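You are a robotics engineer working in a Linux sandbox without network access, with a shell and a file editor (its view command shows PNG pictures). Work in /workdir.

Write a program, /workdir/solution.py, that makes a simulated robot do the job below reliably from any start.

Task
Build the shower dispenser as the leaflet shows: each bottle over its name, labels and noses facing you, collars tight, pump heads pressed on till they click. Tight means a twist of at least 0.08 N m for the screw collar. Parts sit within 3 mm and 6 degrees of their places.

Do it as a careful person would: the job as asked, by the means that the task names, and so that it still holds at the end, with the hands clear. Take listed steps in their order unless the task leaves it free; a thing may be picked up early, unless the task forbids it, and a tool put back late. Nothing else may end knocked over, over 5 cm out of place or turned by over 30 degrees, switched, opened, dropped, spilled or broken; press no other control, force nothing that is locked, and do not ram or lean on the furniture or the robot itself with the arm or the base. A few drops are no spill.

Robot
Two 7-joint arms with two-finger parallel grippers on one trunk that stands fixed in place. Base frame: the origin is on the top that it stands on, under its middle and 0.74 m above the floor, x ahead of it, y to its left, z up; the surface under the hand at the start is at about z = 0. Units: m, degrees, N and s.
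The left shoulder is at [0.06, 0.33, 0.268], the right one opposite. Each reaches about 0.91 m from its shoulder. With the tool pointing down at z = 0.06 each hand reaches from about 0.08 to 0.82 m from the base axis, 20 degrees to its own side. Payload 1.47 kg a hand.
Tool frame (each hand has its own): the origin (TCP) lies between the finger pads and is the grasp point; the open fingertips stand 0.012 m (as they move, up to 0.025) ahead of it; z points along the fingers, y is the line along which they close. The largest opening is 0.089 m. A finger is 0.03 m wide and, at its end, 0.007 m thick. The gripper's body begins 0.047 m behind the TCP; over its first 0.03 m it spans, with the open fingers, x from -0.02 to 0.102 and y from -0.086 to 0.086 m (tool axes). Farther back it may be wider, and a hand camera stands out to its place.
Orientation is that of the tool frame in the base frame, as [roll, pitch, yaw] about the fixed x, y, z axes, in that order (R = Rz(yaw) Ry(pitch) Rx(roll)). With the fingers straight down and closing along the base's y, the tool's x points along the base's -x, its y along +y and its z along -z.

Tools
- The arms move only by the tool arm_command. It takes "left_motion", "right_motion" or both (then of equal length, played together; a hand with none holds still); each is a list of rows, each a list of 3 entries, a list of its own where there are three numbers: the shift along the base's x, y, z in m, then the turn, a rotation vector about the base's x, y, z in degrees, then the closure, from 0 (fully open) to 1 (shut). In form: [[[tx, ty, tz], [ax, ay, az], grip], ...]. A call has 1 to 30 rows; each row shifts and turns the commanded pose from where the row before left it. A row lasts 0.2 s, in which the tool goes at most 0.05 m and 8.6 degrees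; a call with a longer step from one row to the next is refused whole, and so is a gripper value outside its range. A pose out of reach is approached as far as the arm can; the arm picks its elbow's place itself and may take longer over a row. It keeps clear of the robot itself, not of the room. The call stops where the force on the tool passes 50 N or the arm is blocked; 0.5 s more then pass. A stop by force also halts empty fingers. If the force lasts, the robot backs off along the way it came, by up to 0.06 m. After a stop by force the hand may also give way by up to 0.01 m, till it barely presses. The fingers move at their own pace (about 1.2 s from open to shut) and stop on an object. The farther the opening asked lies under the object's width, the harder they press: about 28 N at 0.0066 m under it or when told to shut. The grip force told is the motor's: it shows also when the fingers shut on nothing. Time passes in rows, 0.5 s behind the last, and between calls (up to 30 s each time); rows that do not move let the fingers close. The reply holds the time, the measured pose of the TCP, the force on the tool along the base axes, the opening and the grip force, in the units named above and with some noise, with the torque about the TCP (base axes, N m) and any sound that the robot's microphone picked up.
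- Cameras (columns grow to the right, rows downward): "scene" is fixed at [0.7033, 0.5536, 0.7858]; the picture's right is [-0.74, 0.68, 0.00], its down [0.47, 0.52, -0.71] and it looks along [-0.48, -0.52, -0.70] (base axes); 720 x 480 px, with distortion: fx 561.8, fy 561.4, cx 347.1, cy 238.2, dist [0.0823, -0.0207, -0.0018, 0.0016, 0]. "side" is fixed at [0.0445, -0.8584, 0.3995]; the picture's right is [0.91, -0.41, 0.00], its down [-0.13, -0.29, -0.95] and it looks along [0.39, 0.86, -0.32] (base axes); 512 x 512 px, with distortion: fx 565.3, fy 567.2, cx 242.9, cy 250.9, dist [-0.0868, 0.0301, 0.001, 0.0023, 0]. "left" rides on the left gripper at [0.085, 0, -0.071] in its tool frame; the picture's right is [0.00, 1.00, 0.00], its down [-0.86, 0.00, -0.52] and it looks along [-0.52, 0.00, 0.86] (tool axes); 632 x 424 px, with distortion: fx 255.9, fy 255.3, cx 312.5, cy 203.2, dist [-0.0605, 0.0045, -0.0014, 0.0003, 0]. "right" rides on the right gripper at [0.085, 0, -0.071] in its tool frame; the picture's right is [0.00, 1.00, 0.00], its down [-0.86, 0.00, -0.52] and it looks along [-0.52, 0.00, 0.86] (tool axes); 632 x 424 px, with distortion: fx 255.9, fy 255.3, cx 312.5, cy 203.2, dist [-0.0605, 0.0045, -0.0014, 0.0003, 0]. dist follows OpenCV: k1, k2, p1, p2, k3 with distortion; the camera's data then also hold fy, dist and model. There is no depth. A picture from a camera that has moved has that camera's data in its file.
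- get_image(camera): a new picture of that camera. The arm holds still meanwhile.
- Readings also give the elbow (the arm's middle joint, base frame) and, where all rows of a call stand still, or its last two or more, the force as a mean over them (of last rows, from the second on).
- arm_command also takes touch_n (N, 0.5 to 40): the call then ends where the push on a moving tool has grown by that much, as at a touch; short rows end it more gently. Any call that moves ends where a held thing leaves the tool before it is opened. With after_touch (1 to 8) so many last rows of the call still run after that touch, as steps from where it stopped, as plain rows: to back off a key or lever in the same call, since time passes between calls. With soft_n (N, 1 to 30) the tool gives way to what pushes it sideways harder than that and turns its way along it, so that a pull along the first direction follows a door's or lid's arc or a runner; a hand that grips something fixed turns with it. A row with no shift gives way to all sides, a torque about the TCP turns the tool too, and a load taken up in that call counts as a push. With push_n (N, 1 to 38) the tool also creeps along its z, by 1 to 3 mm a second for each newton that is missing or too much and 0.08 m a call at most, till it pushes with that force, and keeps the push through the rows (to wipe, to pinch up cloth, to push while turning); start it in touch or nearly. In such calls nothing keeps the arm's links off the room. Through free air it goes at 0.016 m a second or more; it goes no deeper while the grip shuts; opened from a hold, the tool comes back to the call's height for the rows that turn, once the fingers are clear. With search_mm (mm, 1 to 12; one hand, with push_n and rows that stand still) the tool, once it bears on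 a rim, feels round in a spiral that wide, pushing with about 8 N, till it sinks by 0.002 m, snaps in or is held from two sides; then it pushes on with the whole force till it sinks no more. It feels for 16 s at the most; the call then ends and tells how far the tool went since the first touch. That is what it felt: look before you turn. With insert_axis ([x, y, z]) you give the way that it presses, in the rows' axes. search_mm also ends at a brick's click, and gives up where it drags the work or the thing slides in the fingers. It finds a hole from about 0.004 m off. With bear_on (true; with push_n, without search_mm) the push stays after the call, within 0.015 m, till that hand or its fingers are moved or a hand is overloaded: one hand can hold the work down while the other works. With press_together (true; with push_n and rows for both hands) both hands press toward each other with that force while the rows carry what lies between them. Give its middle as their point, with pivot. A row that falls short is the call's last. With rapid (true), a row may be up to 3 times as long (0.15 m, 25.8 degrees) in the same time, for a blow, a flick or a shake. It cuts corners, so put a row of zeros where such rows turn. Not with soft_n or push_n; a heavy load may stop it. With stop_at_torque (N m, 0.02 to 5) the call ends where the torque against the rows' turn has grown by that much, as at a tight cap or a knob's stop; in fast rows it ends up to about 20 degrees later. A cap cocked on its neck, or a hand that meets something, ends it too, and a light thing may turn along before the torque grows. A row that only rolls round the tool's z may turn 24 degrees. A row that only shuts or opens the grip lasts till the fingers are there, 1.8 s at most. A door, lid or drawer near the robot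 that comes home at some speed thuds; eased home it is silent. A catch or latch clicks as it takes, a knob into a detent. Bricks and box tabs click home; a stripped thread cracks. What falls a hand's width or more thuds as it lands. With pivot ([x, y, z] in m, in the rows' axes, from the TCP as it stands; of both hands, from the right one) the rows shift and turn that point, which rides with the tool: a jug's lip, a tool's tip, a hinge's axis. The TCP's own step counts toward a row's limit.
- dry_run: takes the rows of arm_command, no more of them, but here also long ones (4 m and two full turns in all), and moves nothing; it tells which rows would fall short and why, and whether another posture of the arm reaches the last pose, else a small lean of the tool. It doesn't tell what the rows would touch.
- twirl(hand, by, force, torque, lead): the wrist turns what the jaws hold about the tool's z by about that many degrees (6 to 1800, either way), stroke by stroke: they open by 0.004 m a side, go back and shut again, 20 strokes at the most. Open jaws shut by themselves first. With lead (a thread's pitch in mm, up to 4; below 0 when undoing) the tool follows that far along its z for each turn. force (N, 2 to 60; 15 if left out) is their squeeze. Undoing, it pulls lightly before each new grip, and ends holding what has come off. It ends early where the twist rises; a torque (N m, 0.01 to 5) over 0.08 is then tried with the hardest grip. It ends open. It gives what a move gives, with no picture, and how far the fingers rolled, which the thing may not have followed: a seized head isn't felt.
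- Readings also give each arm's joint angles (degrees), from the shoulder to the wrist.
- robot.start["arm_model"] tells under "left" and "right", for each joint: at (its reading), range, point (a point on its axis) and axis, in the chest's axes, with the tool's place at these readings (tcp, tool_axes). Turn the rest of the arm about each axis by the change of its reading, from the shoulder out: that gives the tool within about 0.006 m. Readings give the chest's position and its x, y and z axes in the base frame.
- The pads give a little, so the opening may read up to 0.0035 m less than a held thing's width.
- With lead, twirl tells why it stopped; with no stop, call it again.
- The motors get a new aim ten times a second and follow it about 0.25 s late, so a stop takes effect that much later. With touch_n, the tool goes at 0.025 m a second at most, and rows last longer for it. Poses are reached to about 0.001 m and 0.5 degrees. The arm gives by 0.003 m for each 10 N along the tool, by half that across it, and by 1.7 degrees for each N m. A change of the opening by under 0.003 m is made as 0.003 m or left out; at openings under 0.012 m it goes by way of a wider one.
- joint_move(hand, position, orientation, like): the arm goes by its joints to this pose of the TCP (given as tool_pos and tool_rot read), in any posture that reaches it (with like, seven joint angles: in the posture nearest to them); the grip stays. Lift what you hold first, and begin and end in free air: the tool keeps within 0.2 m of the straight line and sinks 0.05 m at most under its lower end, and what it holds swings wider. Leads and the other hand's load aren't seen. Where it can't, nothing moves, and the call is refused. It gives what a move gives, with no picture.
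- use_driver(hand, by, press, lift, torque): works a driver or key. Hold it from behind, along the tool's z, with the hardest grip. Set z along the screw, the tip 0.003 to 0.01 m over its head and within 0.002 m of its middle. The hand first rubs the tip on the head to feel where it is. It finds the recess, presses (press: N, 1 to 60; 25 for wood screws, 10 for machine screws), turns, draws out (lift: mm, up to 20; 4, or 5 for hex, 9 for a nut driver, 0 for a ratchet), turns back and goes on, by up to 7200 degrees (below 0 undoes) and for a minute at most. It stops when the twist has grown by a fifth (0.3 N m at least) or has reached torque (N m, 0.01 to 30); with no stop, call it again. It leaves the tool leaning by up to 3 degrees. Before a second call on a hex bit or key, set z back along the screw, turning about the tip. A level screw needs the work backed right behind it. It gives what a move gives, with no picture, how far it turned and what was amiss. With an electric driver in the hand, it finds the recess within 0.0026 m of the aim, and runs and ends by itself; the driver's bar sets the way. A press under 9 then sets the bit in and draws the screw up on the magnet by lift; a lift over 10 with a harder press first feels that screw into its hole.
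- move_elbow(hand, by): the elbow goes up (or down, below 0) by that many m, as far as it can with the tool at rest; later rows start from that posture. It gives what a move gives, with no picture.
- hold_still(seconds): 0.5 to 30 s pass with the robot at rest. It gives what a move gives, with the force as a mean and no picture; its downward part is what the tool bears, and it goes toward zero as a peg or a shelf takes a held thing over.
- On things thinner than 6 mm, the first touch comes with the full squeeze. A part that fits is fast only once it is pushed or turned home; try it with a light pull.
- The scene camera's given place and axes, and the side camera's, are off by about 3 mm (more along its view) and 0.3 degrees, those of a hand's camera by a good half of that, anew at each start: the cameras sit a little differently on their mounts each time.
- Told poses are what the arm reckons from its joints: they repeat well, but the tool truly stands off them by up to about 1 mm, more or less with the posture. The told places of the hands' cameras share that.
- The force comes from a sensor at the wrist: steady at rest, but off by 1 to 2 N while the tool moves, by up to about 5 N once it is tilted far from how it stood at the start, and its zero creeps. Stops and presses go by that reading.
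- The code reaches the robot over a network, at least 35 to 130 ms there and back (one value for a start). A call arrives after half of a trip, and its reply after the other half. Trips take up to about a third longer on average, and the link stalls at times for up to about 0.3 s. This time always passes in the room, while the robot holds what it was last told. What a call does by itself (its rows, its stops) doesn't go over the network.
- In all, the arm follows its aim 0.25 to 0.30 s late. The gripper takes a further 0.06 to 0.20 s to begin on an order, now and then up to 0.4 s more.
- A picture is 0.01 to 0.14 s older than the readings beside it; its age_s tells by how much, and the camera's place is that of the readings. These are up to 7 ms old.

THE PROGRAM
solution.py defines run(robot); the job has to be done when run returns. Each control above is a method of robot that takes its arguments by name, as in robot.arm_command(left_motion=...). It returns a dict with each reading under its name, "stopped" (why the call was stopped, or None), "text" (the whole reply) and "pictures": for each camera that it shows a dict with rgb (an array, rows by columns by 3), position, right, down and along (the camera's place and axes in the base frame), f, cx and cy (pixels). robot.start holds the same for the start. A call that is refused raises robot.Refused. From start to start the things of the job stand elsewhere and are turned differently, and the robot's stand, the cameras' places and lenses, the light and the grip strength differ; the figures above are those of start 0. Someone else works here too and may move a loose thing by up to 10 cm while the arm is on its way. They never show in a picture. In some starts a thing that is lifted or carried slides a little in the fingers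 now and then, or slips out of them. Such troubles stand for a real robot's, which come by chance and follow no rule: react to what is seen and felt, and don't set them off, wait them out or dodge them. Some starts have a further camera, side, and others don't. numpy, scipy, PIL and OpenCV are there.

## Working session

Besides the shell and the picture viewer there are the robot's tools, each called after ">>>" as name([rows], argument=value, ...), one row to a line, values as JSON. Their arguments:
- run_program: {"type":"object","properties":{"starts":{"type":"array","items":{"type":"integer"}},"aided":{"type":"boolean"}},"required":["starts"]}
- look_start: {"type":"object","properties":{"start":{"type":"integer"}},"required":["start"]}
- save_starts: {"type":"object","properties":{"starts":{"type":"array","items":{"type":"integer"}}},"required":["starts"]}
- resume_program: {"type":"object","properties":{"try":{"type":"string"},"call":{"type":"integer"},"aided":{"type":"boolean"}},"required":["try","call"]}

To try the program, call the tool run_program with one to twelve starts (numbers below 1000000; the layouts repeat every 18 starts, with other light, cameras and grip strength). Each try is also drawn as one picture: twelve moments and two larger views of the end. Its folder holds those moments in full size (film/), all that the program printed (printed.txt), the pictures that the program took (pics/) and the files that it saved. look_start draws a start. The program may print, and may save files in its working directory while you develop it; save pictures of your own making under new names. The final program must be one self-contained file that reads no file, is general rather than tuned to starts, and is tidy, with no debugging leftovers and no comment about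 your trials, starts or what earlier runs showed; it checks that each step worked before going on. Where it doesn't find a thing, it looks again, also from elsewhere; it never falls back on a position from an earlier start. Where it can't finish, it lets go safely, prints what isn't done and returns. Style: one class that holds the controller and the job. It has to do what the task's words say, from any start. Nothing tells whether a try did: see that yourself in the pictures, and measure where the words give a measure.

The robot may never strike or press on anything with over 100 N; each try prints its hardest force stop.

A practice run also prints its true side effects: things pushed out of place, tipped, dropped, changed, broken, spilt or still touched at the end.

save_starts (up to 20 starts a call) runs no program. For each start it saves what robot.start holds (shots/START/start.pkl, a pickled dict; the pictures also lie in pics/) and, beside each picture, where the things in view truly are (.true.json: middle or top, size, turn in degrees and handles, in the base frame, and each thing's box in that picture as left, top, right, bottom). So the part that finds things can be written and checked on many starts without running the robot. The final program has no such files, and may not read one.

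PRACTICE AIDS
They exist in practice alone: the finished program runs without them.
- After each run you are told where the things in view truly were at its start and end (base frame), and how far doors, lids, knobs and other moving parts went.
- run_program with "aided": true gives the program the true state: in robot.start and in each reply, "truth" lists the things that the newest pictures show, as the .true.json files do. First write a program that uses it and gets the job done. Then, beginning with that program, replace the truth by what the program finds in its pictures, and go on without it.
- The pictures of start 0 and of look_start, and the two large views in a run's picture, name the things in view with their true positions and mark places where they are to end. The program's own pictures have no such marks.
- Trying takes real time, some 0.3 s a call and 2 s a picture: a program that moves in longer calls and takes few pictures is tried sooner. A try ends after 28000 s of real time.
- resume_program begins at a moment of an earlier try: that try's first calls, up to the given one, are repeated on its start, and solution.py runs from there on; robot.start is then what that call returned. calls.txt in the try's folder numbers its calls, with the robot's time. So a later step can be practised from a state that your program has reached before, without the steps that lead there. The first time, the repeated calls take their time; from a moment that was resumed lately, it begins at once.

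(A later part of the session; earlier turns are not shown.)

View /workdir/v/scene_a.png

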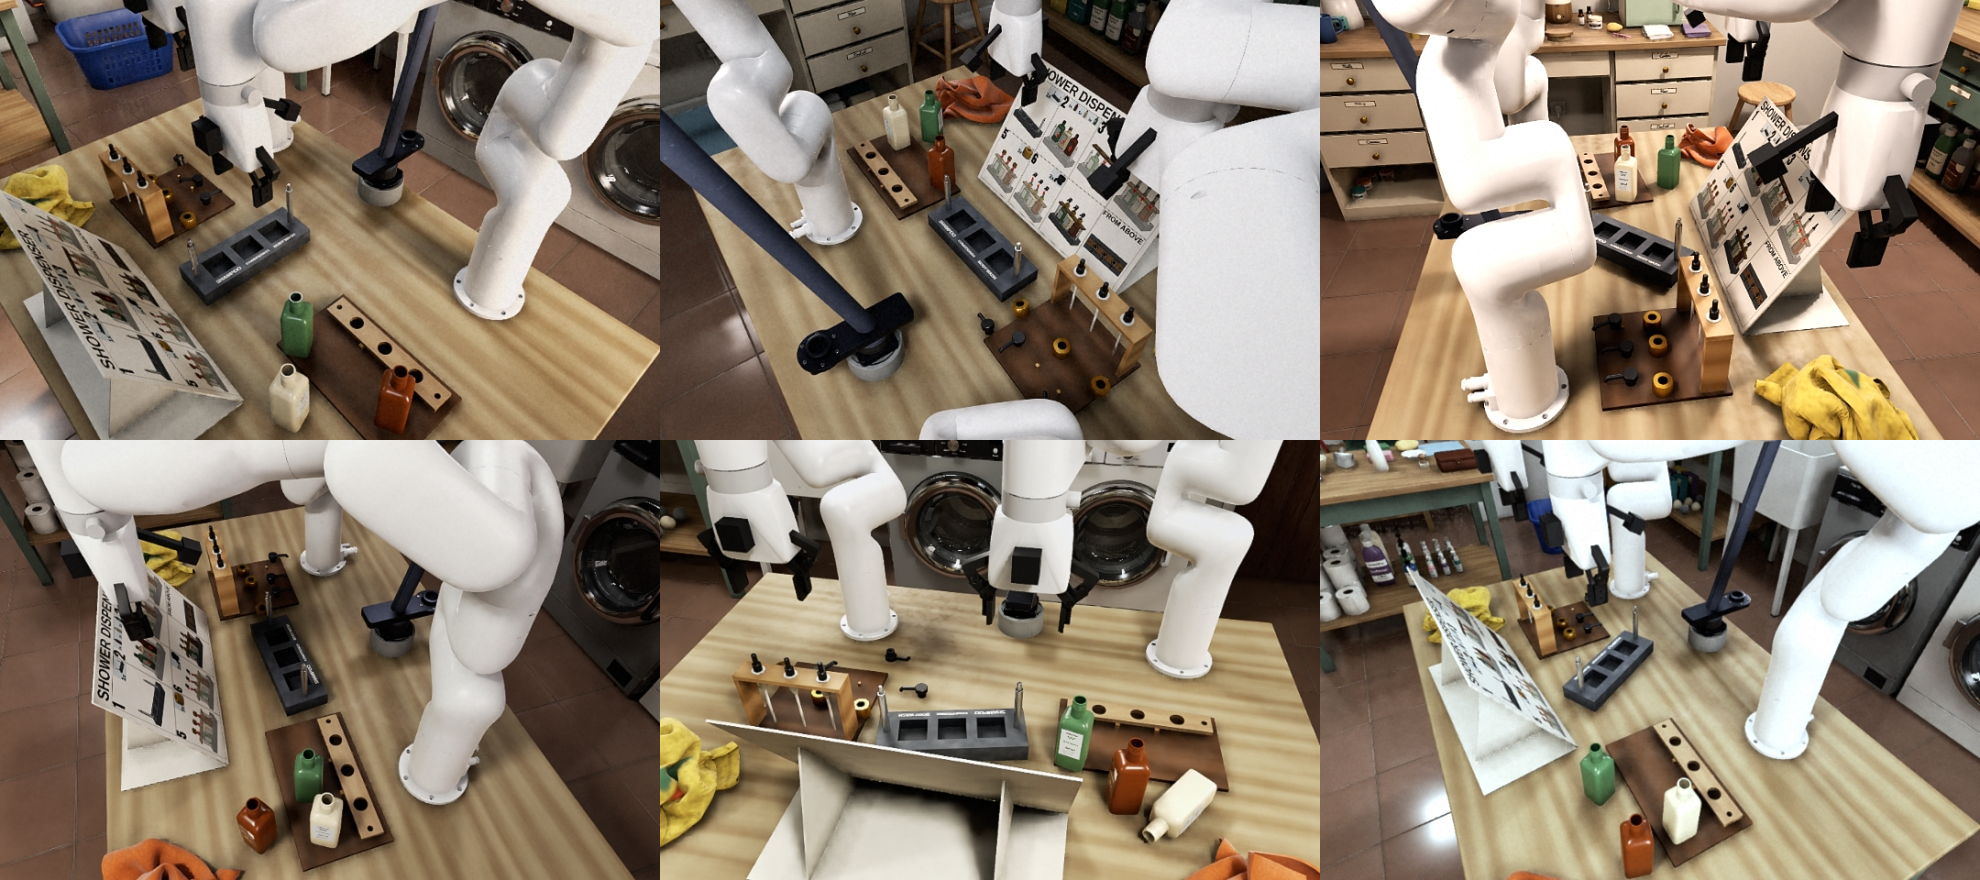

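View /workdir/v/left_a.png

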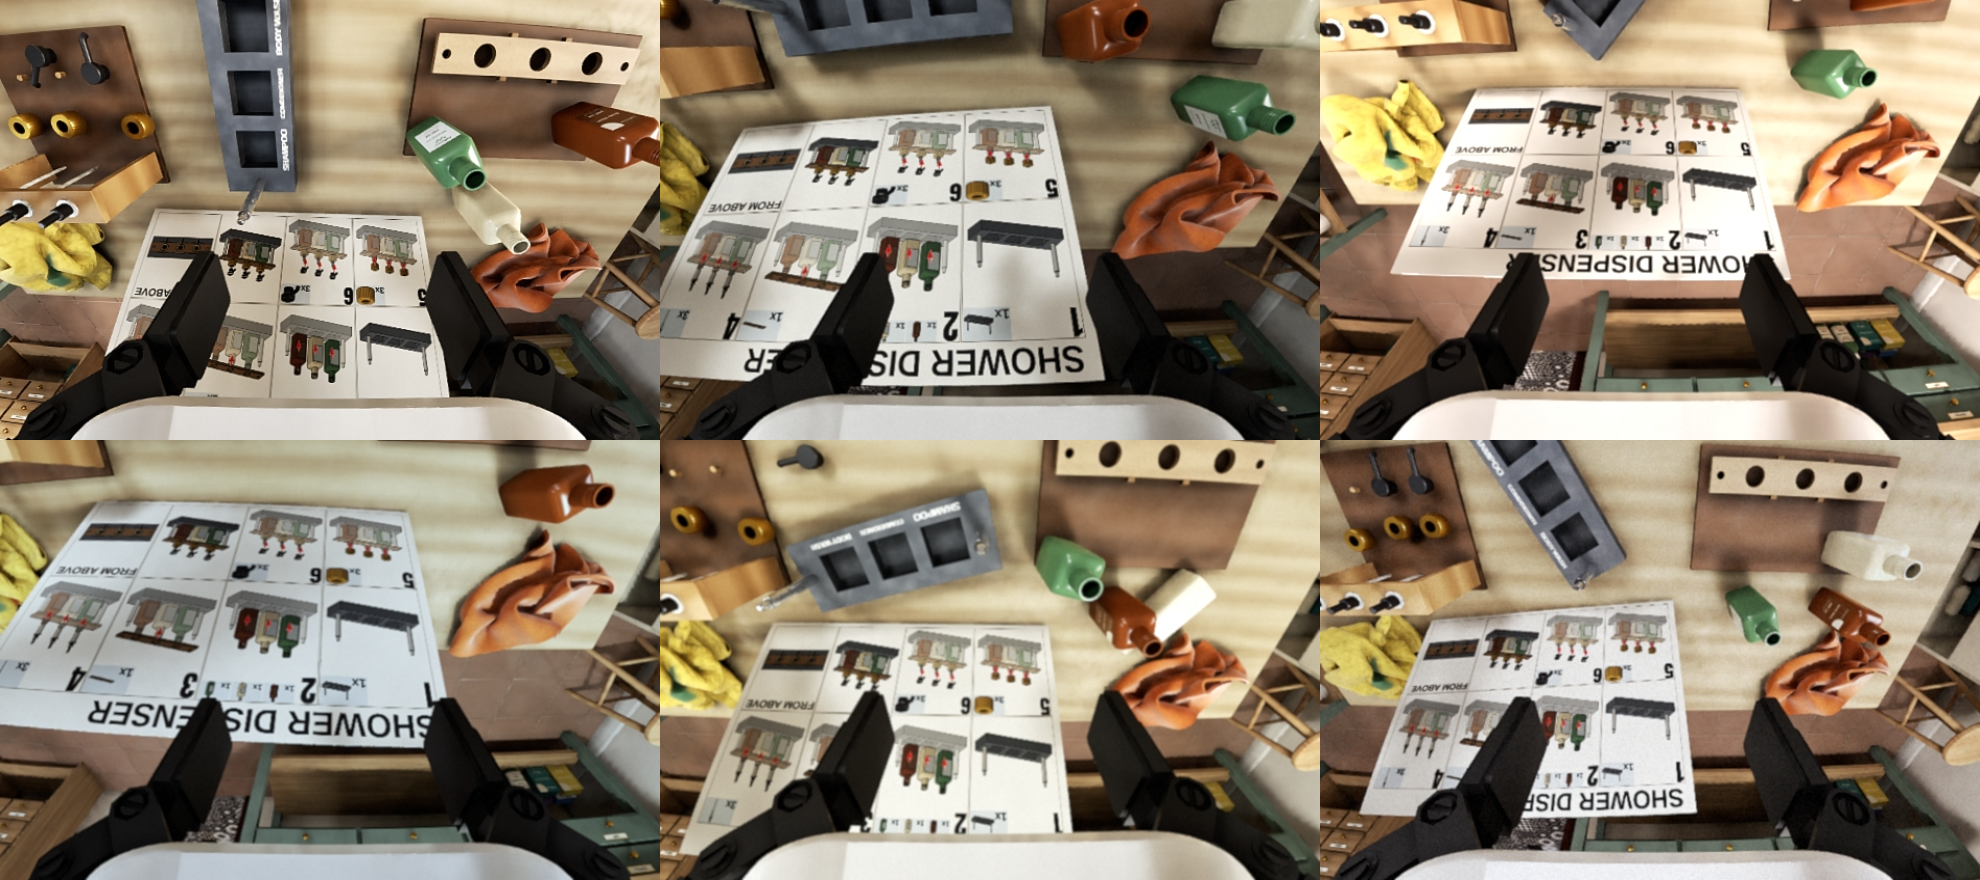

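```bash
cd /workdir; cat > tr.py <<'E'
import json,pickle,os
def truth(n):
    seen={}
    for c in ['scene','right','left','side']:
        p=f'/workdir/shots/{n}/pics/000_{c}.true.json'
        if not os.path.exists(p): continue
        d=json.load(open(p))
        for t in d['things']:
            seen[(t['name'],tuple(t.get('centre',t.get('top',[]))))]=t
    return [seen[k] for k in sorted(seen)]
E
python3 -c "
from tr import *
for n in range(18):
    s=pickle.load(open(f'shots/{n}/start.pkl','rb'))
    print('---',n, s['left_tool_pos'], s['right_tool_pos'], len(s['pictures']))
    out=[]
    for t in truth(n):
        if 'size' not in t: print('  ?',t); continue
        nm=t['name'].replace('square ','').replace('dip-tube ','').replace('dispenser ','').replace('screw ','').replace('pump head','head').replace('slate ','').replace('locking ','').replace(' bottle','')
        c=t['centre']
        out.append(f\"{nm} {c[0]*1000:.0f},{c[1]*1000:.0f},{c[2]*1000:.0f} y{t['yaw']:.0f}\"+(f\" T{t['tilt']}\" if t['tilt'] else ''))
    print('; '.join(out))
"
```

```text
--- 0 [0.3885, 0.0488, 0.2865] [0.3248, -0.2187, 0.3657] 4
pump 440,-335,88 y-90; pump 440,-280,88 y-90; pump 440,-225,88 y-90; leaflet 618,-16,133 y-92; bar 305,290,20 y-91; pump board 370,-280,65 y-90; head 281,-397,11 y-17 T23; head 302,-225,19 y-90; head 308,-298,19 y53; collar 377,-355,19 y168; collar 377,-290,19 y87; collar 382,-194,19 y-151; holder 345,-38,68 y179; brown 378,370,76 y-62; cream 487,262,68 y-161; green 402,181,76 y-54
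--- 1 [0.4217, 0.1919, 0.2913] [0.3376, -0.1985, 0.3741] 4
pump 340,-235,88 y-90; pump 340,-180,88 y-90; pump 340,-125,88 y-90; leaflet 504,66,133 y-87; bar 215,390,20 y-90; pump board 270,-180,65 y-90; head 182,-244,19 y142; head 191,-60,10 y173 T20; head 202,-125,19 y-90; collar 262,-76,16 y171 T22; collar 270,-180,19 y-90; collar 278,-267,19 y14; holder 281,89,68 y-86; brown 316,294,76 y107; cream 300,475,76 y-90; green 384,456,68 y43
--- 2 [0.4624, 0.0077, 0.3835] [0.4275, -0.4408, 0.3575] 4
  ? {'name': 'yellow t-shirt', 'centre': [0.506, -0.442, 0.031], 'corners': [[0.599, -0.393, 0.001], [0.408, -0.365, 0.018], [0.417, -0.463, 0.074], [0.577, -0.546, 0.002]], 'top_z': 0.1, 'own_corners': [[0.474, -0.453, 0.009], [0.5, -0.46, 0.001], [0.564, -0.528, 0.001], [0.479, -0.342, 0.002]], 'lies_open': 0.22, 'neck': [0.549, -0.425, 0.002], 'box': [329, 135, 409, 211]}
pump 340,-335,88 y-90; pump 340,-280,88 y-90; pump 340,-225,88 y-90; leaflet 519,-52,133 y-90; bar 204,306,20 y-84; head 191,-221,19 y-73; head 202,-335,19 y-90; head 202,-280,19 y-90; collar 264,-356,19 y-112; collar 270,-280,19 y-90; collar 270,-225,19 y-90; holder 262,-10,68 y-42; brown 289,315,76 y-84; cream 278,205,76 y-22; green 394,261,68 y-129
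--- 3 [0.4869, 0.0949, 0.3289] [0.4045, -0.368, 0.3037] 4
  ? {'name': 'yellow t-shirt', 'centre': [0.506, -0.441, 0.031], 'corners': [[0.599, -0.393, 0.001], [0.408, -0.365, 0.018], [0.417, -0.463, 0.074], [0.577, -0.546, 0.002]], 'top_z': 0.1, 'own_corners': [[0.474, -0.453, 0.009], [0.5, -0.46, 0.001], [0.564, -0.528, 0.001], [0.479, -0.342, 0.002]], 'lies_open': 0.22, 'neck': [0.55, -0.425, 0.002], 'box': [309, 279, 372, 311]}
pump 340,-335,88 y-90; pump 340,-280,88 y-90; pump 340,-225,88 y-90; leaflet 506,-12,133 y-93; bar 215,290,20 y-90; head 177,-362,19 y-99; head 202,-280,19 y-90; head 202,-225,19 y-90; collar 266,-179,17 y-151 T27; collar 270,-280,19 y-90; collar 281,-334,19 y57; holder 253,3,68 y-85; brown 393,349,68 y125; cream 286,379,76 y149; green 291,300,76 y-23
--- 4 [0.3889, 0.0436, 0.293] [0.3785, -0.3276, 0.2906] 4
pump 390,-385,88 y-90; pump 390,-330,88 y-90; pump 390,-275,88 y-90; leaflet 571,-78,133 y-91; bar 265,240,20 y-90; pump board 320,-330,65 y-90; head 169,-230,11 y-5 T180; head 245,-351,19 y-117; head 265,-170,11 y6; collar 262,-436,16 y163 T20; collar 320,-330,19 y-90; collar 338,-245,19 y77; holder 371,-70,68 y-77; brown 442,213,68 y10; cream 457,287,23 y-27 T90; green 377,132,76 y76
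--- 5 [0.3721, 0.1224, 0.3484] [0.3767, -0.2686, 0.3362] 4
pump 390,-285,88 y-90; pump 390,-230,88 y-90; pump 390,-175,88 y-90; leaflet 552,-35,133 y-85; bar 265,326,20 y-90; pump board 320,-230,65 y-90; head 199,-337,9 y-98 T90; head 252,-230,19 y-90; head 252,-175,19 y-90; collar 320,-230,19 y-90; collar 320,-175,19 y-90; collar 334,-303,19 y140; holder 281,-5,68 y29; brown 441,423,68 y-17; cream 351,411,76 y-90; green 441,278,68 y21
--- 6 [0.3894, 0.0429, 0.3226] [0.3751, -0.3715, 0.3169] 4
pump 440,-385,88 y-90; pump 440,-330,88 y-90; pump 440,-275,88 y-90; leaflet 609,-76,133 y-92; bar 315,240,20 y-90; pump board 370,-330,65 y-90; head 221,-344,11 y15 T180; head 289,-395,19 y-177; head 302,-275,19 y-90; collar 325,-223,16 y40 T19; collar 370,-330,19 y-90; collar 392,-432,17 y128 T27; holder 348,-59,68 y-11; brown 514,222,23 y-96 T90; cream 483,326,68 y161; green 382,271,76 y-178
--- 7 [0.378, 0.1015, 0.377] [0.3437, -0.1886, 0.3479] 4
pump 340,-285,88 y-90; pump 340,-230,88 y-90; pump 340,-175,88 y-90; leaflet 512,6,133 y-90; bar 215,340,20 y-90; pump board 270,-230,65 y-90; head 195,-158,19 y-79; head 202,-285,19 y-90; head 202,-230,19 y-90; collar 270,-230,19 y-90; collar 270,-175,19 y-90; collar 291,-301,19 y-30; holder 305,47,68 y100; brown 395,311,68 y-64; cream 300,425,76 y-90; green 327,233,76 y102
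--- 8 [0.3871, 0.058, 0.2796] [0.3348, -0.32, 0.3851] 4
bottle board 345,230,8 y-95; pump 440,-385,88 y-90; pump 440,-330,88 y-90; pump 440,-275,88 y-90; leaflet 618,-83,133 y-92; bar 300,234,20 y-95; head 302,-275,19 y-90; head 306,-344,19 y73; head 310,-408,20 y162 T2; collar 370,-330,19 y-90; collar 374,-259,19 y93; collar 385,-422,19 y-118; holder 352,-39,68 y-153; brown 489,312,68 y111; cream 368,170,76 y-148; green 495,213,68 y55
--- 9 [0.5002, 0.0044, 0.33] [0.4759, -0.4265, 0.3171] 4
pump 440,-385,88 y-90; pump 440,-330,88 y-90; pump 440,-275,88 y-90; leaflet 615,-85,133 y-88; bar 315,240,20 y-90; pump board 370,-330,65 y-90; head 285,-210,10 y167 T21; head 302,-330,19 y-90; head 302,-275,19 y-90; collar 276,-408,19 y-63; collar 342,-379,19 y-114; collar 370,-275,19 y-90; holder 350,-1,68 y-169; brown 413,330,76 y102; cream 411,147,76 y34; green 486,242,68 y-113
--- 10 [0.4544, -0.0853, 0.2938] [0.1863, -0.71, 0.3499] 4
pump 390,-435,88 y-90; pump 390,-380,88 y-90; pump 390,-325,88 y-90; leaflet 558,-125,133 y-90; bar 272,185,20 y-92; pump board 320,-380,65 y-90; head 251,-451,19 y-93; head 252,-380,19 y-90; head 274,-289,11 y5; collar 212,-322,17 y-107 T24; collar 315,-487,16 y70 T19; collar 326,-286,19 y-27; holder 290,-109,68 y-91; brown 485,234,23 y-69 T90; cream 360,267,76 y-92; green 475,165,23 y119 T90
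--- 11 [0.372, 0.1213, 0.3297] [0.3694, -0.1299, 0.3042] 4
pump 340,-235,88 y-90; pump 340,-180,88 y-90; pump 340,-125,88 y-90; leaflet 513,83,133 y-89; bar 215,390,20 y-90; pump board 270,-180,65 y-90; head 149,-151,11 y-78 T23; head 189,-265,19 y-40; head 197,-77,19 y-144; collar 272,-264,19 y31; collar 291,-129,19 y-29; collar 362,-288,16 y-93 T18; holder 235,104,68 y-100; brown 374,340,68 y165; cream 360,421,73 y135 T14; green 371,195,23 y158 T90
--- 12 [0.3904, -0.0263, 0.3833] [0.4614, -0.4805, 0.3317] 4
  ? {'name': 'yellow t-shirt', 'centre': [0.606, -0.542, 0.031], 'corners': [[0.699, -0.493, 0.001], [0.508, -0.465, 0.018], [0.517, -0.563, 0.074], [0.677, -0.646, 0.002]], 'top_z': 0.1, 'own_corners': [[0.574, -0.553, 0.009], [0.6, -0.56, 0.001], [0.664, -0.628, 0.001], [0.579, -0.442, 0.002]], 'lies_open': 0.22, 'neck': [0.649, -0.525, 0.002], 'box': [357, 126, 432, 192]}
pump 440,-435,88 y-90; pump 440,-380,88 y-90; pump 440,-325,88 y-90; bar 301,180,20 y-86; pump board 370,-380,65 y-90; head 262,-313,11 y177; head 301,-533,11 y-86 T180; head 375,-314,19 y-148; collar 366,-247,11 y91; collar 370,-380,19 y-90; collar 387,-464,19 y-58; holder 354,-97,68 y37; brown 369,159,76 y96; cream 386,256,76 y16; green 469,83,68 y176
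--- 13 [0.358, 0.1597, 0.3568] [0.3521, -0.1712, 0.3725] 4
pump 440,-235,88 y-90; pump 440,-180,88 y-90; pump 440,-125,88 y-90; leaflet 623,31,133 y-89; bar 315,390,20 y-90; pump board 370,-180,65 y-90; head 273,-205,19 y178; head 294,-329,11 y-95 T180; head 368,-87,19 y-149; collar 311,-79,18 y93 T28; collar 362,-254,19 y171; collar 390,-182,19 y-14; holder 337,86,68 y141; brown 420,423,76 y170; cream 482,352,68 y89; green 472,280,68 y35
--- 14 [0.381, 0.0916, 0.3711] [0.4292, -0.2831, 0.3572] 4
pump 440,-285,88 y-90; pump 440,-230,88 y-90; pump 440,-175,88 y-90; leaflet 605,40,133 y-90; bar 313,330,20 y-90; pump board 370,-230,65 y-90; head 291,-230,19 y19; head 302,-175,19 y-90; head 303,-322,19 y98; collar 370,-230,19 y-90; collar 379,-290,19 y100; collar 391,-157,19 y19; holder 361,-16,68 y172; brown 507,358,23 y-23 T90; cream 490,426,68 y-25; green 507,246,62 y89 T46
--- 15 [0.3186, 0.0313, 0.3672] [0.3375, -0.197, 0.3509] 4
pump 340,-285,88 y-90; pump 340,-230,88 y-90; pump 340,-175,88 y-90; leaflet 511,27,133 y-91; bar 215,340,20 y-90; pump board 270,-230,65 y-90; head 201,-139,19 y-145; head 228,-308,19 y-171; head 363,-125,11 y-98; collar 208,-253,19 y-102; collar 294,-142,19 y157; collar 376,-329,16 y94 T17; holder 242,46,68 y-89; brown 326,218,76 y90; cream 385,402,68 y48; green 379,314,68 y17
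--- 16 [0.3616, 0.15, 0.3138] [0.3658, -0.1403, 0.3262] 4
pump 340,-235,88 y-90; pump 340,-180,88 y-90; pump 340,-125,88 y-90; leaflet 509,54,133 y-94; bar 213,395,20 y-89; pump board 270,-180,65 y-90; head 202,-180,19 y-90; head 243,-299,11 y-1 T21; head 264,-56,11 y-87; collar 173,-248,19 y-34; collar 223,-126,19 y180; collar 270,-180,19 y-90; holder 229,96,68 y-148; brown 275,358,76 y-80; cream 387,365,68 y179; green 377,476,68 y132
--- 17 [0.3847, 0.0728, 0.3038] [0.3949, -0.2416, 0.3168] 4
pump 440,-335,88 y-90; pump 440,-280,88 y-90; pump 440,-225,88 y-90; leaflet 597,-44,133 y-88; bar 315,290,20 y-90; pump board 370,-280,65 y-90; head 281,-266,19 y111; head 299,-431,11 y-87 T180; head 307,-192,19 y-103; collar 370,-280,19 y-90; collar 370,-225,19 y-90; collar 381,-382,17 y-113 T27; holder 376,-10,68 y-63; brown 389,314,76 y119; cream 430,197,76 y-50; green 487,312,68 y-93
```

```bash
cd /workdir
cat > base.py <<'E'
import numpy as np, cv2, pickle
from scipy.spatial.transform import Rotation as Rot
def down(yaw=0., pitch=0.):
    # yaw 0: camera on robot side looking +x ; pitch>0 tips fingers forward
    return Rot.from_euler('z',yaw,degrees=True).as_matrix() @ Rot.from_euler('y',-pitch,degrees=True).as_matrix() @ np.diag([-1.,1,-1])
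class B:
    def __init__(s,robot):
        s.r=robot; s.s=robot.start; s.g={'left':0.,'right':0.}; s.n=0
    def pose(s,h):
        return np.array(s.s[h+'_tool_pos']), Rot.from_euler('xyz',s.s[h+'_tool_rot'],degrees=True).as_matrix()
    def cmd(s,h,rows,**k):
        s.s=s.r.arm_command(**{h+'_motion':rows},**k)
        if s.s['stopped']: print('stopped',s.s['stopped'])
        return s.s
    def move(s,h,p=None,R=None,g=None,step=0.04,**k):
        p0,R0=s.pose(h)
        p=p0 if p is None else np.array(p,float); R=R0 if R is None else R
        if g is not None: s.g[h]=g
        rv=Rot.from_matrix(R@R0.T).as_rotvec(degrees=True); d=p-p0
        n=int(max(1,np.ceil(np.linalg.norm(d)/step),np.ceil(np.linalg.norm(rv)/8)))
        rows=[[list(d/n),list(rv/n),s.g[h]]]*n
        for i in range(0,n,30): s.cmd(h,rows[i:i+30],**k)
        return s.s
    def grip(s,h,w):
        s.g[h]=float(np.clip(1-w/0.089,0,1)); return s.cmd(h,[[[0,0,0],[0,0,0],s.g[h]]])
    def pic(s,cam,name=None):
        r=s.r.get_image(camera=cam); p=r['pictures'][cam]
        if name:
            pickle.dump({'pic':p,'read':{k:v for k,v in r.items() if k!='pictures'}},open(name+'.pkl','wb'))
        return p
    def campose(s,h,c,R):
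        return s.move(h,np.array(c)-R@np.array([0.085,0,-0.071]),R)
E
cat base.py > solution.py; cat >> solution.py <<'E'
def run(robot):
    b=B(robot)
    print(robot.start.get('truth'))
    b.move('right',[0.3,-0.45,0.36])
    print(b.s['text']); print(list(b.s['pictures']), list(b.s))
    i=0
    for y in (0.08,-0.1):
        b.campose('left',[0.43,y,0.30],down(0,25)); b.pic('left',f'l{i}'); i+=1
    for y in (-0.13,-0.02,0.1):
        b.campose('left',[0.47,y,0.27],down(0,20)); b.pic('left',f'l{i}'); i+=1
    print(b.s['text'])
    b.move('left',[0.36,0.1,0.32],down(0,0))
    b.move('left',[0.345,0.02,0.2],down(-90,0)); b.pic('left',f'l{i}'); i+=1
    print(b.s['text'])
    b.move('left',[0.345,-0.04,0.16],down(-90,0)); b.pic('left',f'l{i}'); i+=1
    b.move('left',[0.345,0.1,0.25],down(0,0))
    b.move('left',[0.34,0.2,0.2],down(0,0)); b.pic('left',f'l{i}'); i+=1
    b.move('left',[0.3,0.29,0.18],down(0,0)); b.pic('left',f'l{i}'); i+=1
    b.move('right',[0.3,-0.28,0.25],down(0,0));
    b.move('right',[0.31,-0.28,0.10],down(0,0)); b.pic('right',f'r0')
    b.move('right',[0.30,-0.26,0.06],down(0,0)); b.pic('right',f'r1')
    b.move('right',[0.30,-0.28,0.22],down(0,0));
    b.move('right',[0.44,-0.28,0.19],down(0,0)); b.pic('right',f'r2')
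    b.move('right',[0.35,-0.28,0.22],down(0,0))
    b.move('right',[0.38,-0.28,0.12],down(0,30)); b.pic('right',f'r3')
    print(b.s['text'])
E
```

```text
(no output)
```

>>> run_program(starts=[0], aided=true)

```text
start 0: the program ran to its end; ended at 36 s after 32 calls; force stops 0; side effects: none; picture: runs/003_start0/film.png
truly, at the start (base frame, m): slate holder middle [0.345, -0.038, 0.068], turned 179.0 degrees; square green bottle middle [0.402, 0.181, 0.076], turned -54.0 degrees; square cream bottle middle [0.487, 0.262, 0.068], turned -161.0 degrees; square brown bottle middle [0.378, 0.37, 0.076], turned -62.0 degrees; locking bar middle [0.305, 0.29, 0.02], turned -91.0 degrees; dip-tube pump middle [0.44, -0.225, 0.088], turned -90.0 degrees; dip-tube pump middle [0.44, -0.28, 0.088], turned -90.0 degrees; dip-tube pump middle [0.44, -0.335, 0.088], turned -90.0 degrees; screw collar middle [0.382, -0.194, 0.019], turned -151.0 degrees; pump head middle [0.302, -0.225, 0.019], turned -90.0 degrees; screw collar middle [0.377, -0.29, 0.019], turned 87.0 degrees; pump head middle [0.308, -0.298, 0.019], turned 53.0 degrees; screw collar middle [0.377, -0.355, 0.019], turned 168.0 degrees; pump head middle [0.281, -0.397, 0.011], turned -17.0 degrees; dispenser leaflet middle [0.618, -0.016, 0.133], turned -92.0 degrees; pump board middle [0.37, -0.28, 0.065], turned -90.0 degrees
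truly, at the end (base frame, m): slate holder middle [0.345, -0.038, 0.068], turned 179.0 degrees; square green bottle middle [0.402, 0.181, 0.076], turned -54.0 degrees; square cream bottle middle [0.487, 0.262, 0.068], turned -161.0 degrees; square brown bottle middle [0.378, 0.37, 0.076], turned -62.0 degrees; locking bar middle [0.305, 0.29, 0.02], turned -91.0 degrees; dip-tube pump middle [0.44, -0.225, 0.088], turned -90.0 degrees; dip-tube pump middle [0.44, -0.28, 0.088], turned -90.0 degrees; dip-tube pump middle [0.44, -0.335, 0.088], turned -90.0 degrees; screw collar middle [0.382, -0.194, 0.019], turned -151.0 degrees; pump head middle [0.302, -0.225, 0.019], turned -90.0 degrees; screw collar middle [0.377, -0.29, 0.019], turned 87.0 degrees; pump head middle [0.308, -0.298, 0.019], turned 53.0 degrees; screw collar middle [0.377, -0.355, 0.019], turned 168.0 degrees; pump head middle [0.281, -0.397, 0.011], turned -17.0 degrees; pump board middle [0.37, -0.28, 0.065], turned -90.0 degrees; bottle board middle [0.35, 0.289, 0.008], turned -91.0 degrees
ce', 'right_ft_torque', 'right_opening', 'right_grasp_force', 'right_joint angles', 'right_elbow', "right joints allow a turn about the tool's z of", 'chest position', 'chest axes', 'truth', 'pictures']
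time: 10.5
left_tool_pos: [0.5739, 0.1009, 0.2316]
left_tool_rot: [179.9, 20.0, -179.9]
left_force: [0.3, 0.2, -0.3]
left_ft_torque: [-0.01, 0.01, 0.01]
left_opening: 0.0888
left_grasp_force: 0.0
left_joint angles: [16.3, 6.0, 10.6, 115.3, -15.1, 41.8, -143.5]
left_elbow: [0.1359, 0.2979, 0.554]
right_tool_pos: [0.3014, -0.4492, 0.3594]
right_tool_rot: [179.8, -0.2, -179.9]
right_force: [0.2, -0.1, 0.2]
right_ft_torque: [0.02, 0.02, 0.0]
right_opening: 0.0888
right_grasp_force: 0.0
right_joint angles: [49.6, -62.9, -36.6, 126.0, -33.7, 108.2, -160.9]
right_elbow: [-0.0729, -0.534, 0.439]
left joints allow a turn about the tool's z of: [30.0, -320.0]
chest position: [-0.0, 0.0001, 0.268]
chest axes: [[1.0, 0.0001, 0.0], [-0.0001, 1.0, 0.0], [0.0, 0.0, 1.0]]
time: 16.2
left_tool_pos: [0.3443, 0.0212, 0.1999]
left_tool_rot: [-179.9, -0.3, 90.2]
left_force: [0.1, -0.2, -0.3]
left_ft_torque: [0.06, 0.01, -0.01]
left_opening: 0.0888
left_grasp_force: 0.0
left_joint angles: [145.8, -69.2, -70.2, 124.1, -61.7, 93.9, -175.3]
left_elbow: [0.3091, 0.4391, 0.3892]
right_tool_pos: [0.3013, -0.4494, 0.3594]
right_tool_rot: [179.8, -0.2, -179.9]
right_force: [-0.1, 0.0, 0.0]
right_ft_torque: [0.0, -0.02, 0.0]
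right_opening: 0.0888
right_grasp_force: 0.1
right_joint angles: [49.5, -62.9, -36.6, 126.0, -33.7, 108.2, -161.0]
right_elbow: [-0.0729, -0.534, 0.439]
left joints allow a turn about the tool's z of: [0.0, -360.0]
chest position: [-0.0, 0.0001, 0.268]
chest axes: [[1.0, 0.0, 0.0], [0.0, 1.0, 0.0], [0.0, 0.0, 1.0]]
time: 35.6
left_tool_pos: [0.3002, 0.2891, 0.1794]
left_tool_rot: [179.9, -0.1, -179.9]
left_force: [0.1, -0.2, -0.2]
left_ft_torque: [0.03, 0.02, 0.0]
left_opening: 0.0888
left_grasp_force: 0.1
left_joint angles: [83.7, -87.4, -53.0, 156.0, -54.5, 101.9, -115.6]
left_elbow: [0.069, 0.6241, 0.3131]
right_tool_pos: [0.3801, -0.2801, 0.1193]
right_tool_rot: [179.8, 29.9, 179.9]
right_force: [0.3, 0.2, 0.2]
right_ft_torque: [-0.02, 0.05, -0.01]
right_opening: 0.0888
right_grasp_force: 0.0
right_joint angles: [41.8, -40.6, -47.3, 172.3, -81.0, 25.8, -113.2]
right_elbow: [-0.0361, -0.4681, 0.5141]
right joints allow a turn about the tool's z of: [360.0, -60.0]
chest position: [-0.0, 0.0001, 0.268]
chest axes: [[1.0, 0.0, 0.0], [0.0, 1.0, 0.0], [0.0, 0.0, 1.0]]
```

```bash
cd /workdir; ls runs/003_start0 runs/003_start0/*/ | head -80; head -c 1500 runs/003_start0/calls.txt; cat > vw.py <<'E'
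import pickle,cv2,numpy as np,sys
def load(p): return pickle.load(open(p,'rb'))
def img(p,rot=True):
    a=load(p)['pic']['rgb'][:,:,::-1]
    return np.ascontiguousarray(a[::-1,::-1] if rot else a)
def sheet(ims,cols,out,scale=1):
    h=max(i.shape[0] for i in ims); w=max(i.shape[1] for i in ims)
    ims=[cv2.copyMakeBorder(i,0,h-i.shape[0],0,w-i.shape[1],cv2.BORDER_CONSTANT) for i in ims]
    while len(ims)%cols: ims.append(np.zeros_like(ims[0]))
    a=np.vstack([np.hstack(ims[i:i+cols]) for i in range(0,len(ims),cols)])
    if scale!=1: a=cv2.resize(a,None,fx=scale,fy=scale,interpolation=cv2.INTER_CUBIC if scale>1 else cv2.INTER_AREA)
    cv2.imwrite(out,a)
E
python3 -c "
from vw import *
d='runs/003_start0/'
import glob
f=glob.glob(d+'**/l0.pkl',recursive=True)[0]; d=f[:-6]; print(d)
sheet([img(d+f'l{i}.pkl') for i in (0,1,2,4)],2,'v/a.png',1.5)
"
```

```text
runs/003_start0:
calls.txt
film
film.png
l0.pkl
l1.pkl
l2.pkl
l3.pkl
l4.pkl
l5.pkl
l6.pkl
l7.pkl
l8.pkl
pics
printed.txt
r0.pkl
r1.pkl
r2.pkl
r3.pkl
solution.py

runs/003_start0/film/:
00_0s.png
01_6s.png
02_6s.png
03_12s.png
04_17s.png
05_17s.png
06_22s.png
07_22s.png
08_28s.png
09_34s.png
10_34s.png
11_36s.png

runs/003_start0/pics/:
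000_left.json
000_left.png
000_right.json
000_right.png
000_scene.json
000_scene.png
000_side.json
000_side.png
003_left.json
003_left.png
006_left.json
006_left.png
008_left.json
008_left.png
010_left.json
010_left.png
012_left.json
012_left.png
016_left.json
016_left.png
019_left.json
019_left.png
023_left.json
023_left.png
025_left.json
025_left.png
029_right.json
029_right.png
031_right.json
031_right.png
034_right.json
034_right.png
038_right.json
038_right.png
1 2.6 s arm_command
2 4.0 s arm_command
3 4.0 s get_image
4 5.7 s arm_command
5 5.8 s get_image
6 6.9 s arm_command
7 7.0 s get_image
8 9.1 s arm_command
9 9.2 s get_image
10 10.5 s arm_command
11 10.6 s get_image
12 12.4 s arm_command
13 16.2 s arm_command
14 16.2 s get_image
15 17.4 s arm_command
16 17.5 s get_image
17 21.3 s arm_command
18 22.5 s arm_command
19 22.5 s get_image
20 23.8 s arm_command
21 23.8 s get_image
22 26.4 s arm_command
23 27.8 s arm_command
24 27.9 s get_image
25 28.9 s arm_command
26 29.0 s get_image
27 30.6 s arm_command
28 32.1 s arm_command
29 32.2 s get_image
30 34.2 s arm_command
31 35.6 s arm_command
32 35.7 s get_image
runs/003_start0/
```

View /workdir/v/a.png

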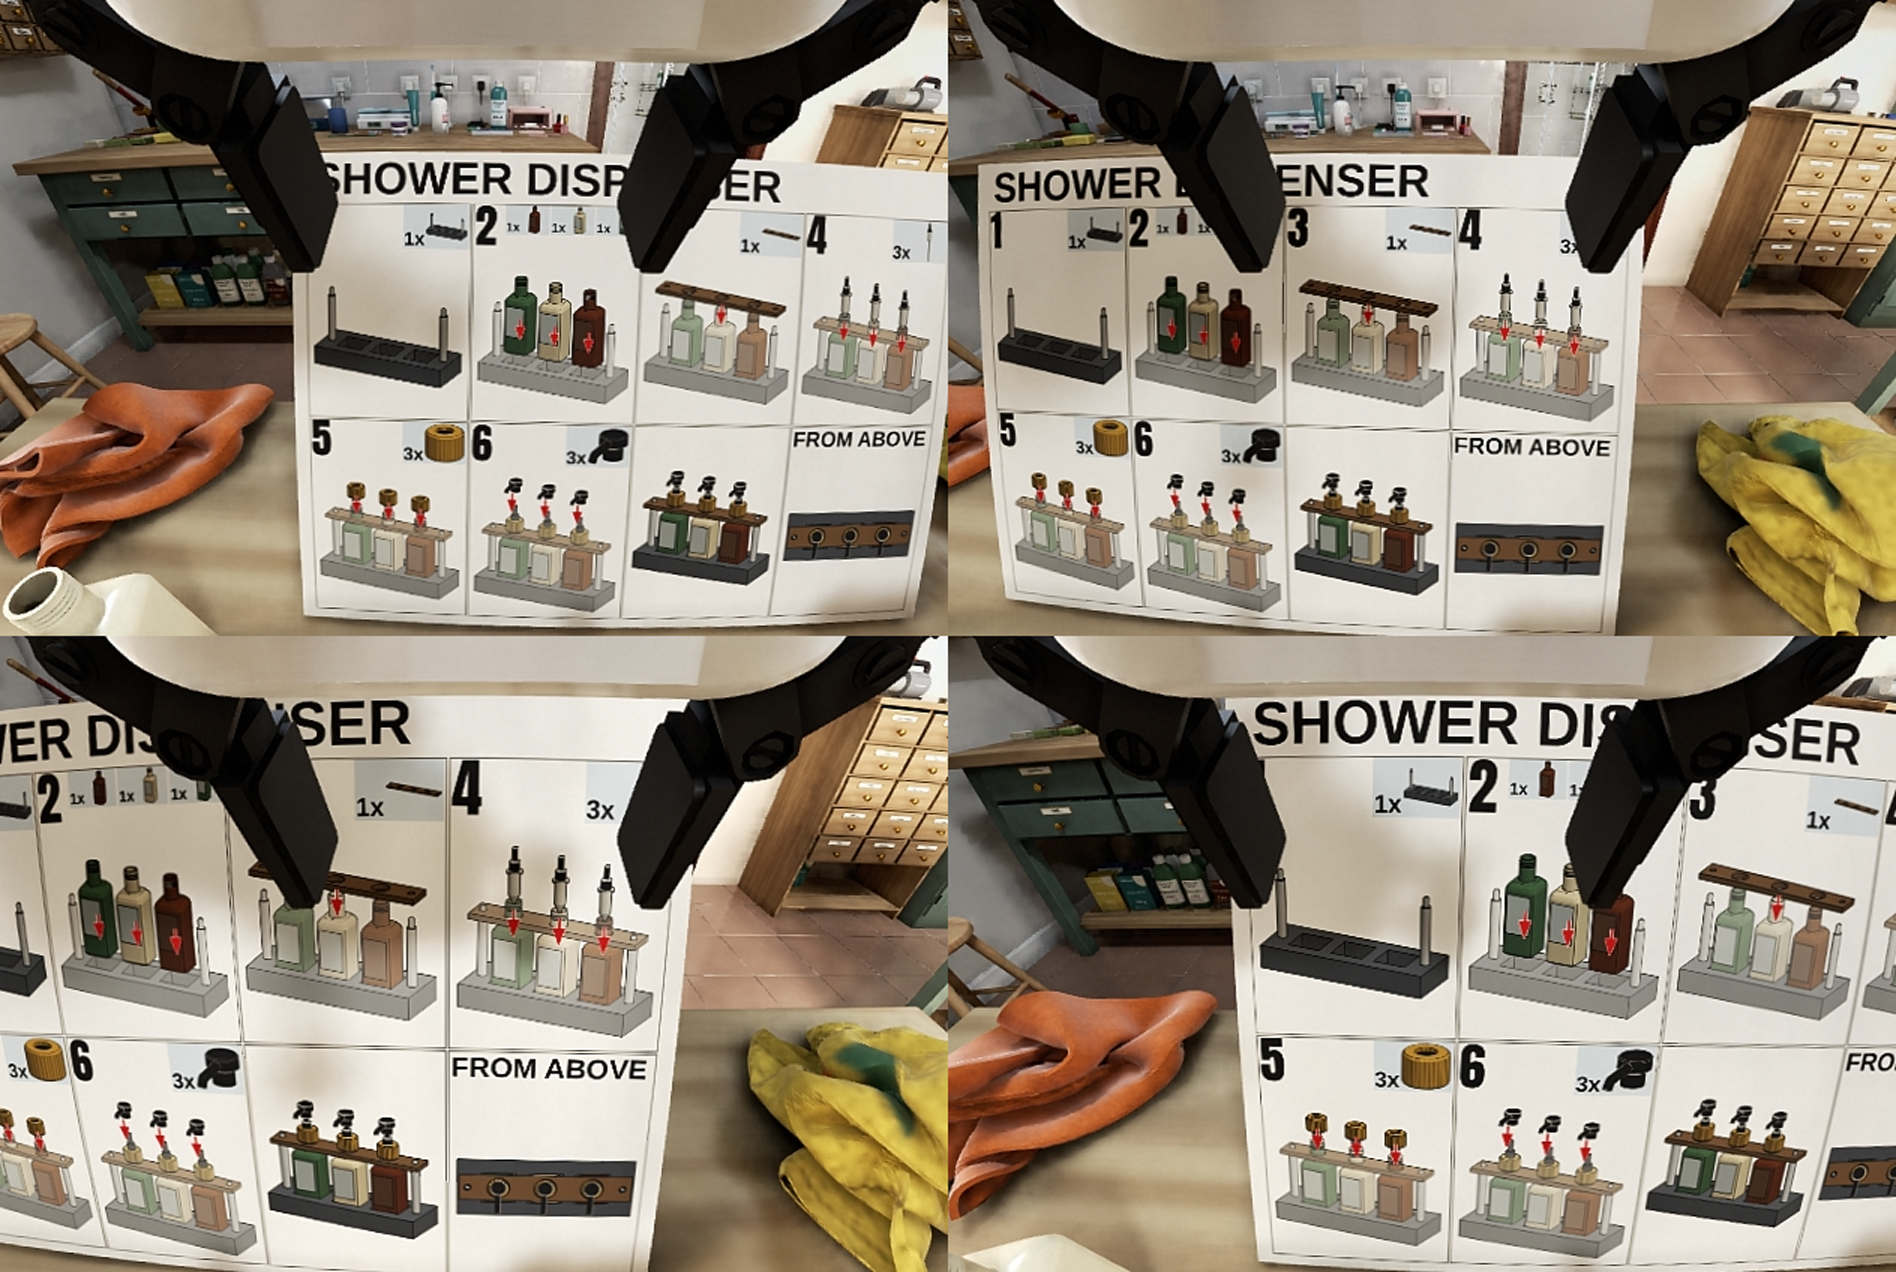

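```bash
cd /workdir; python3 -c "
from vw import *
d='runs/003_start0/'
sheet([img(d+f'l{i}.pkl') for i in (5,6,7,8)],2,'v/a.png',1.5)
sheet([img(d+f'r{i}.pkl') for i in (0,1,2,3)],2,'v/b.png',1.5)
"
```

```text
(no output)
```

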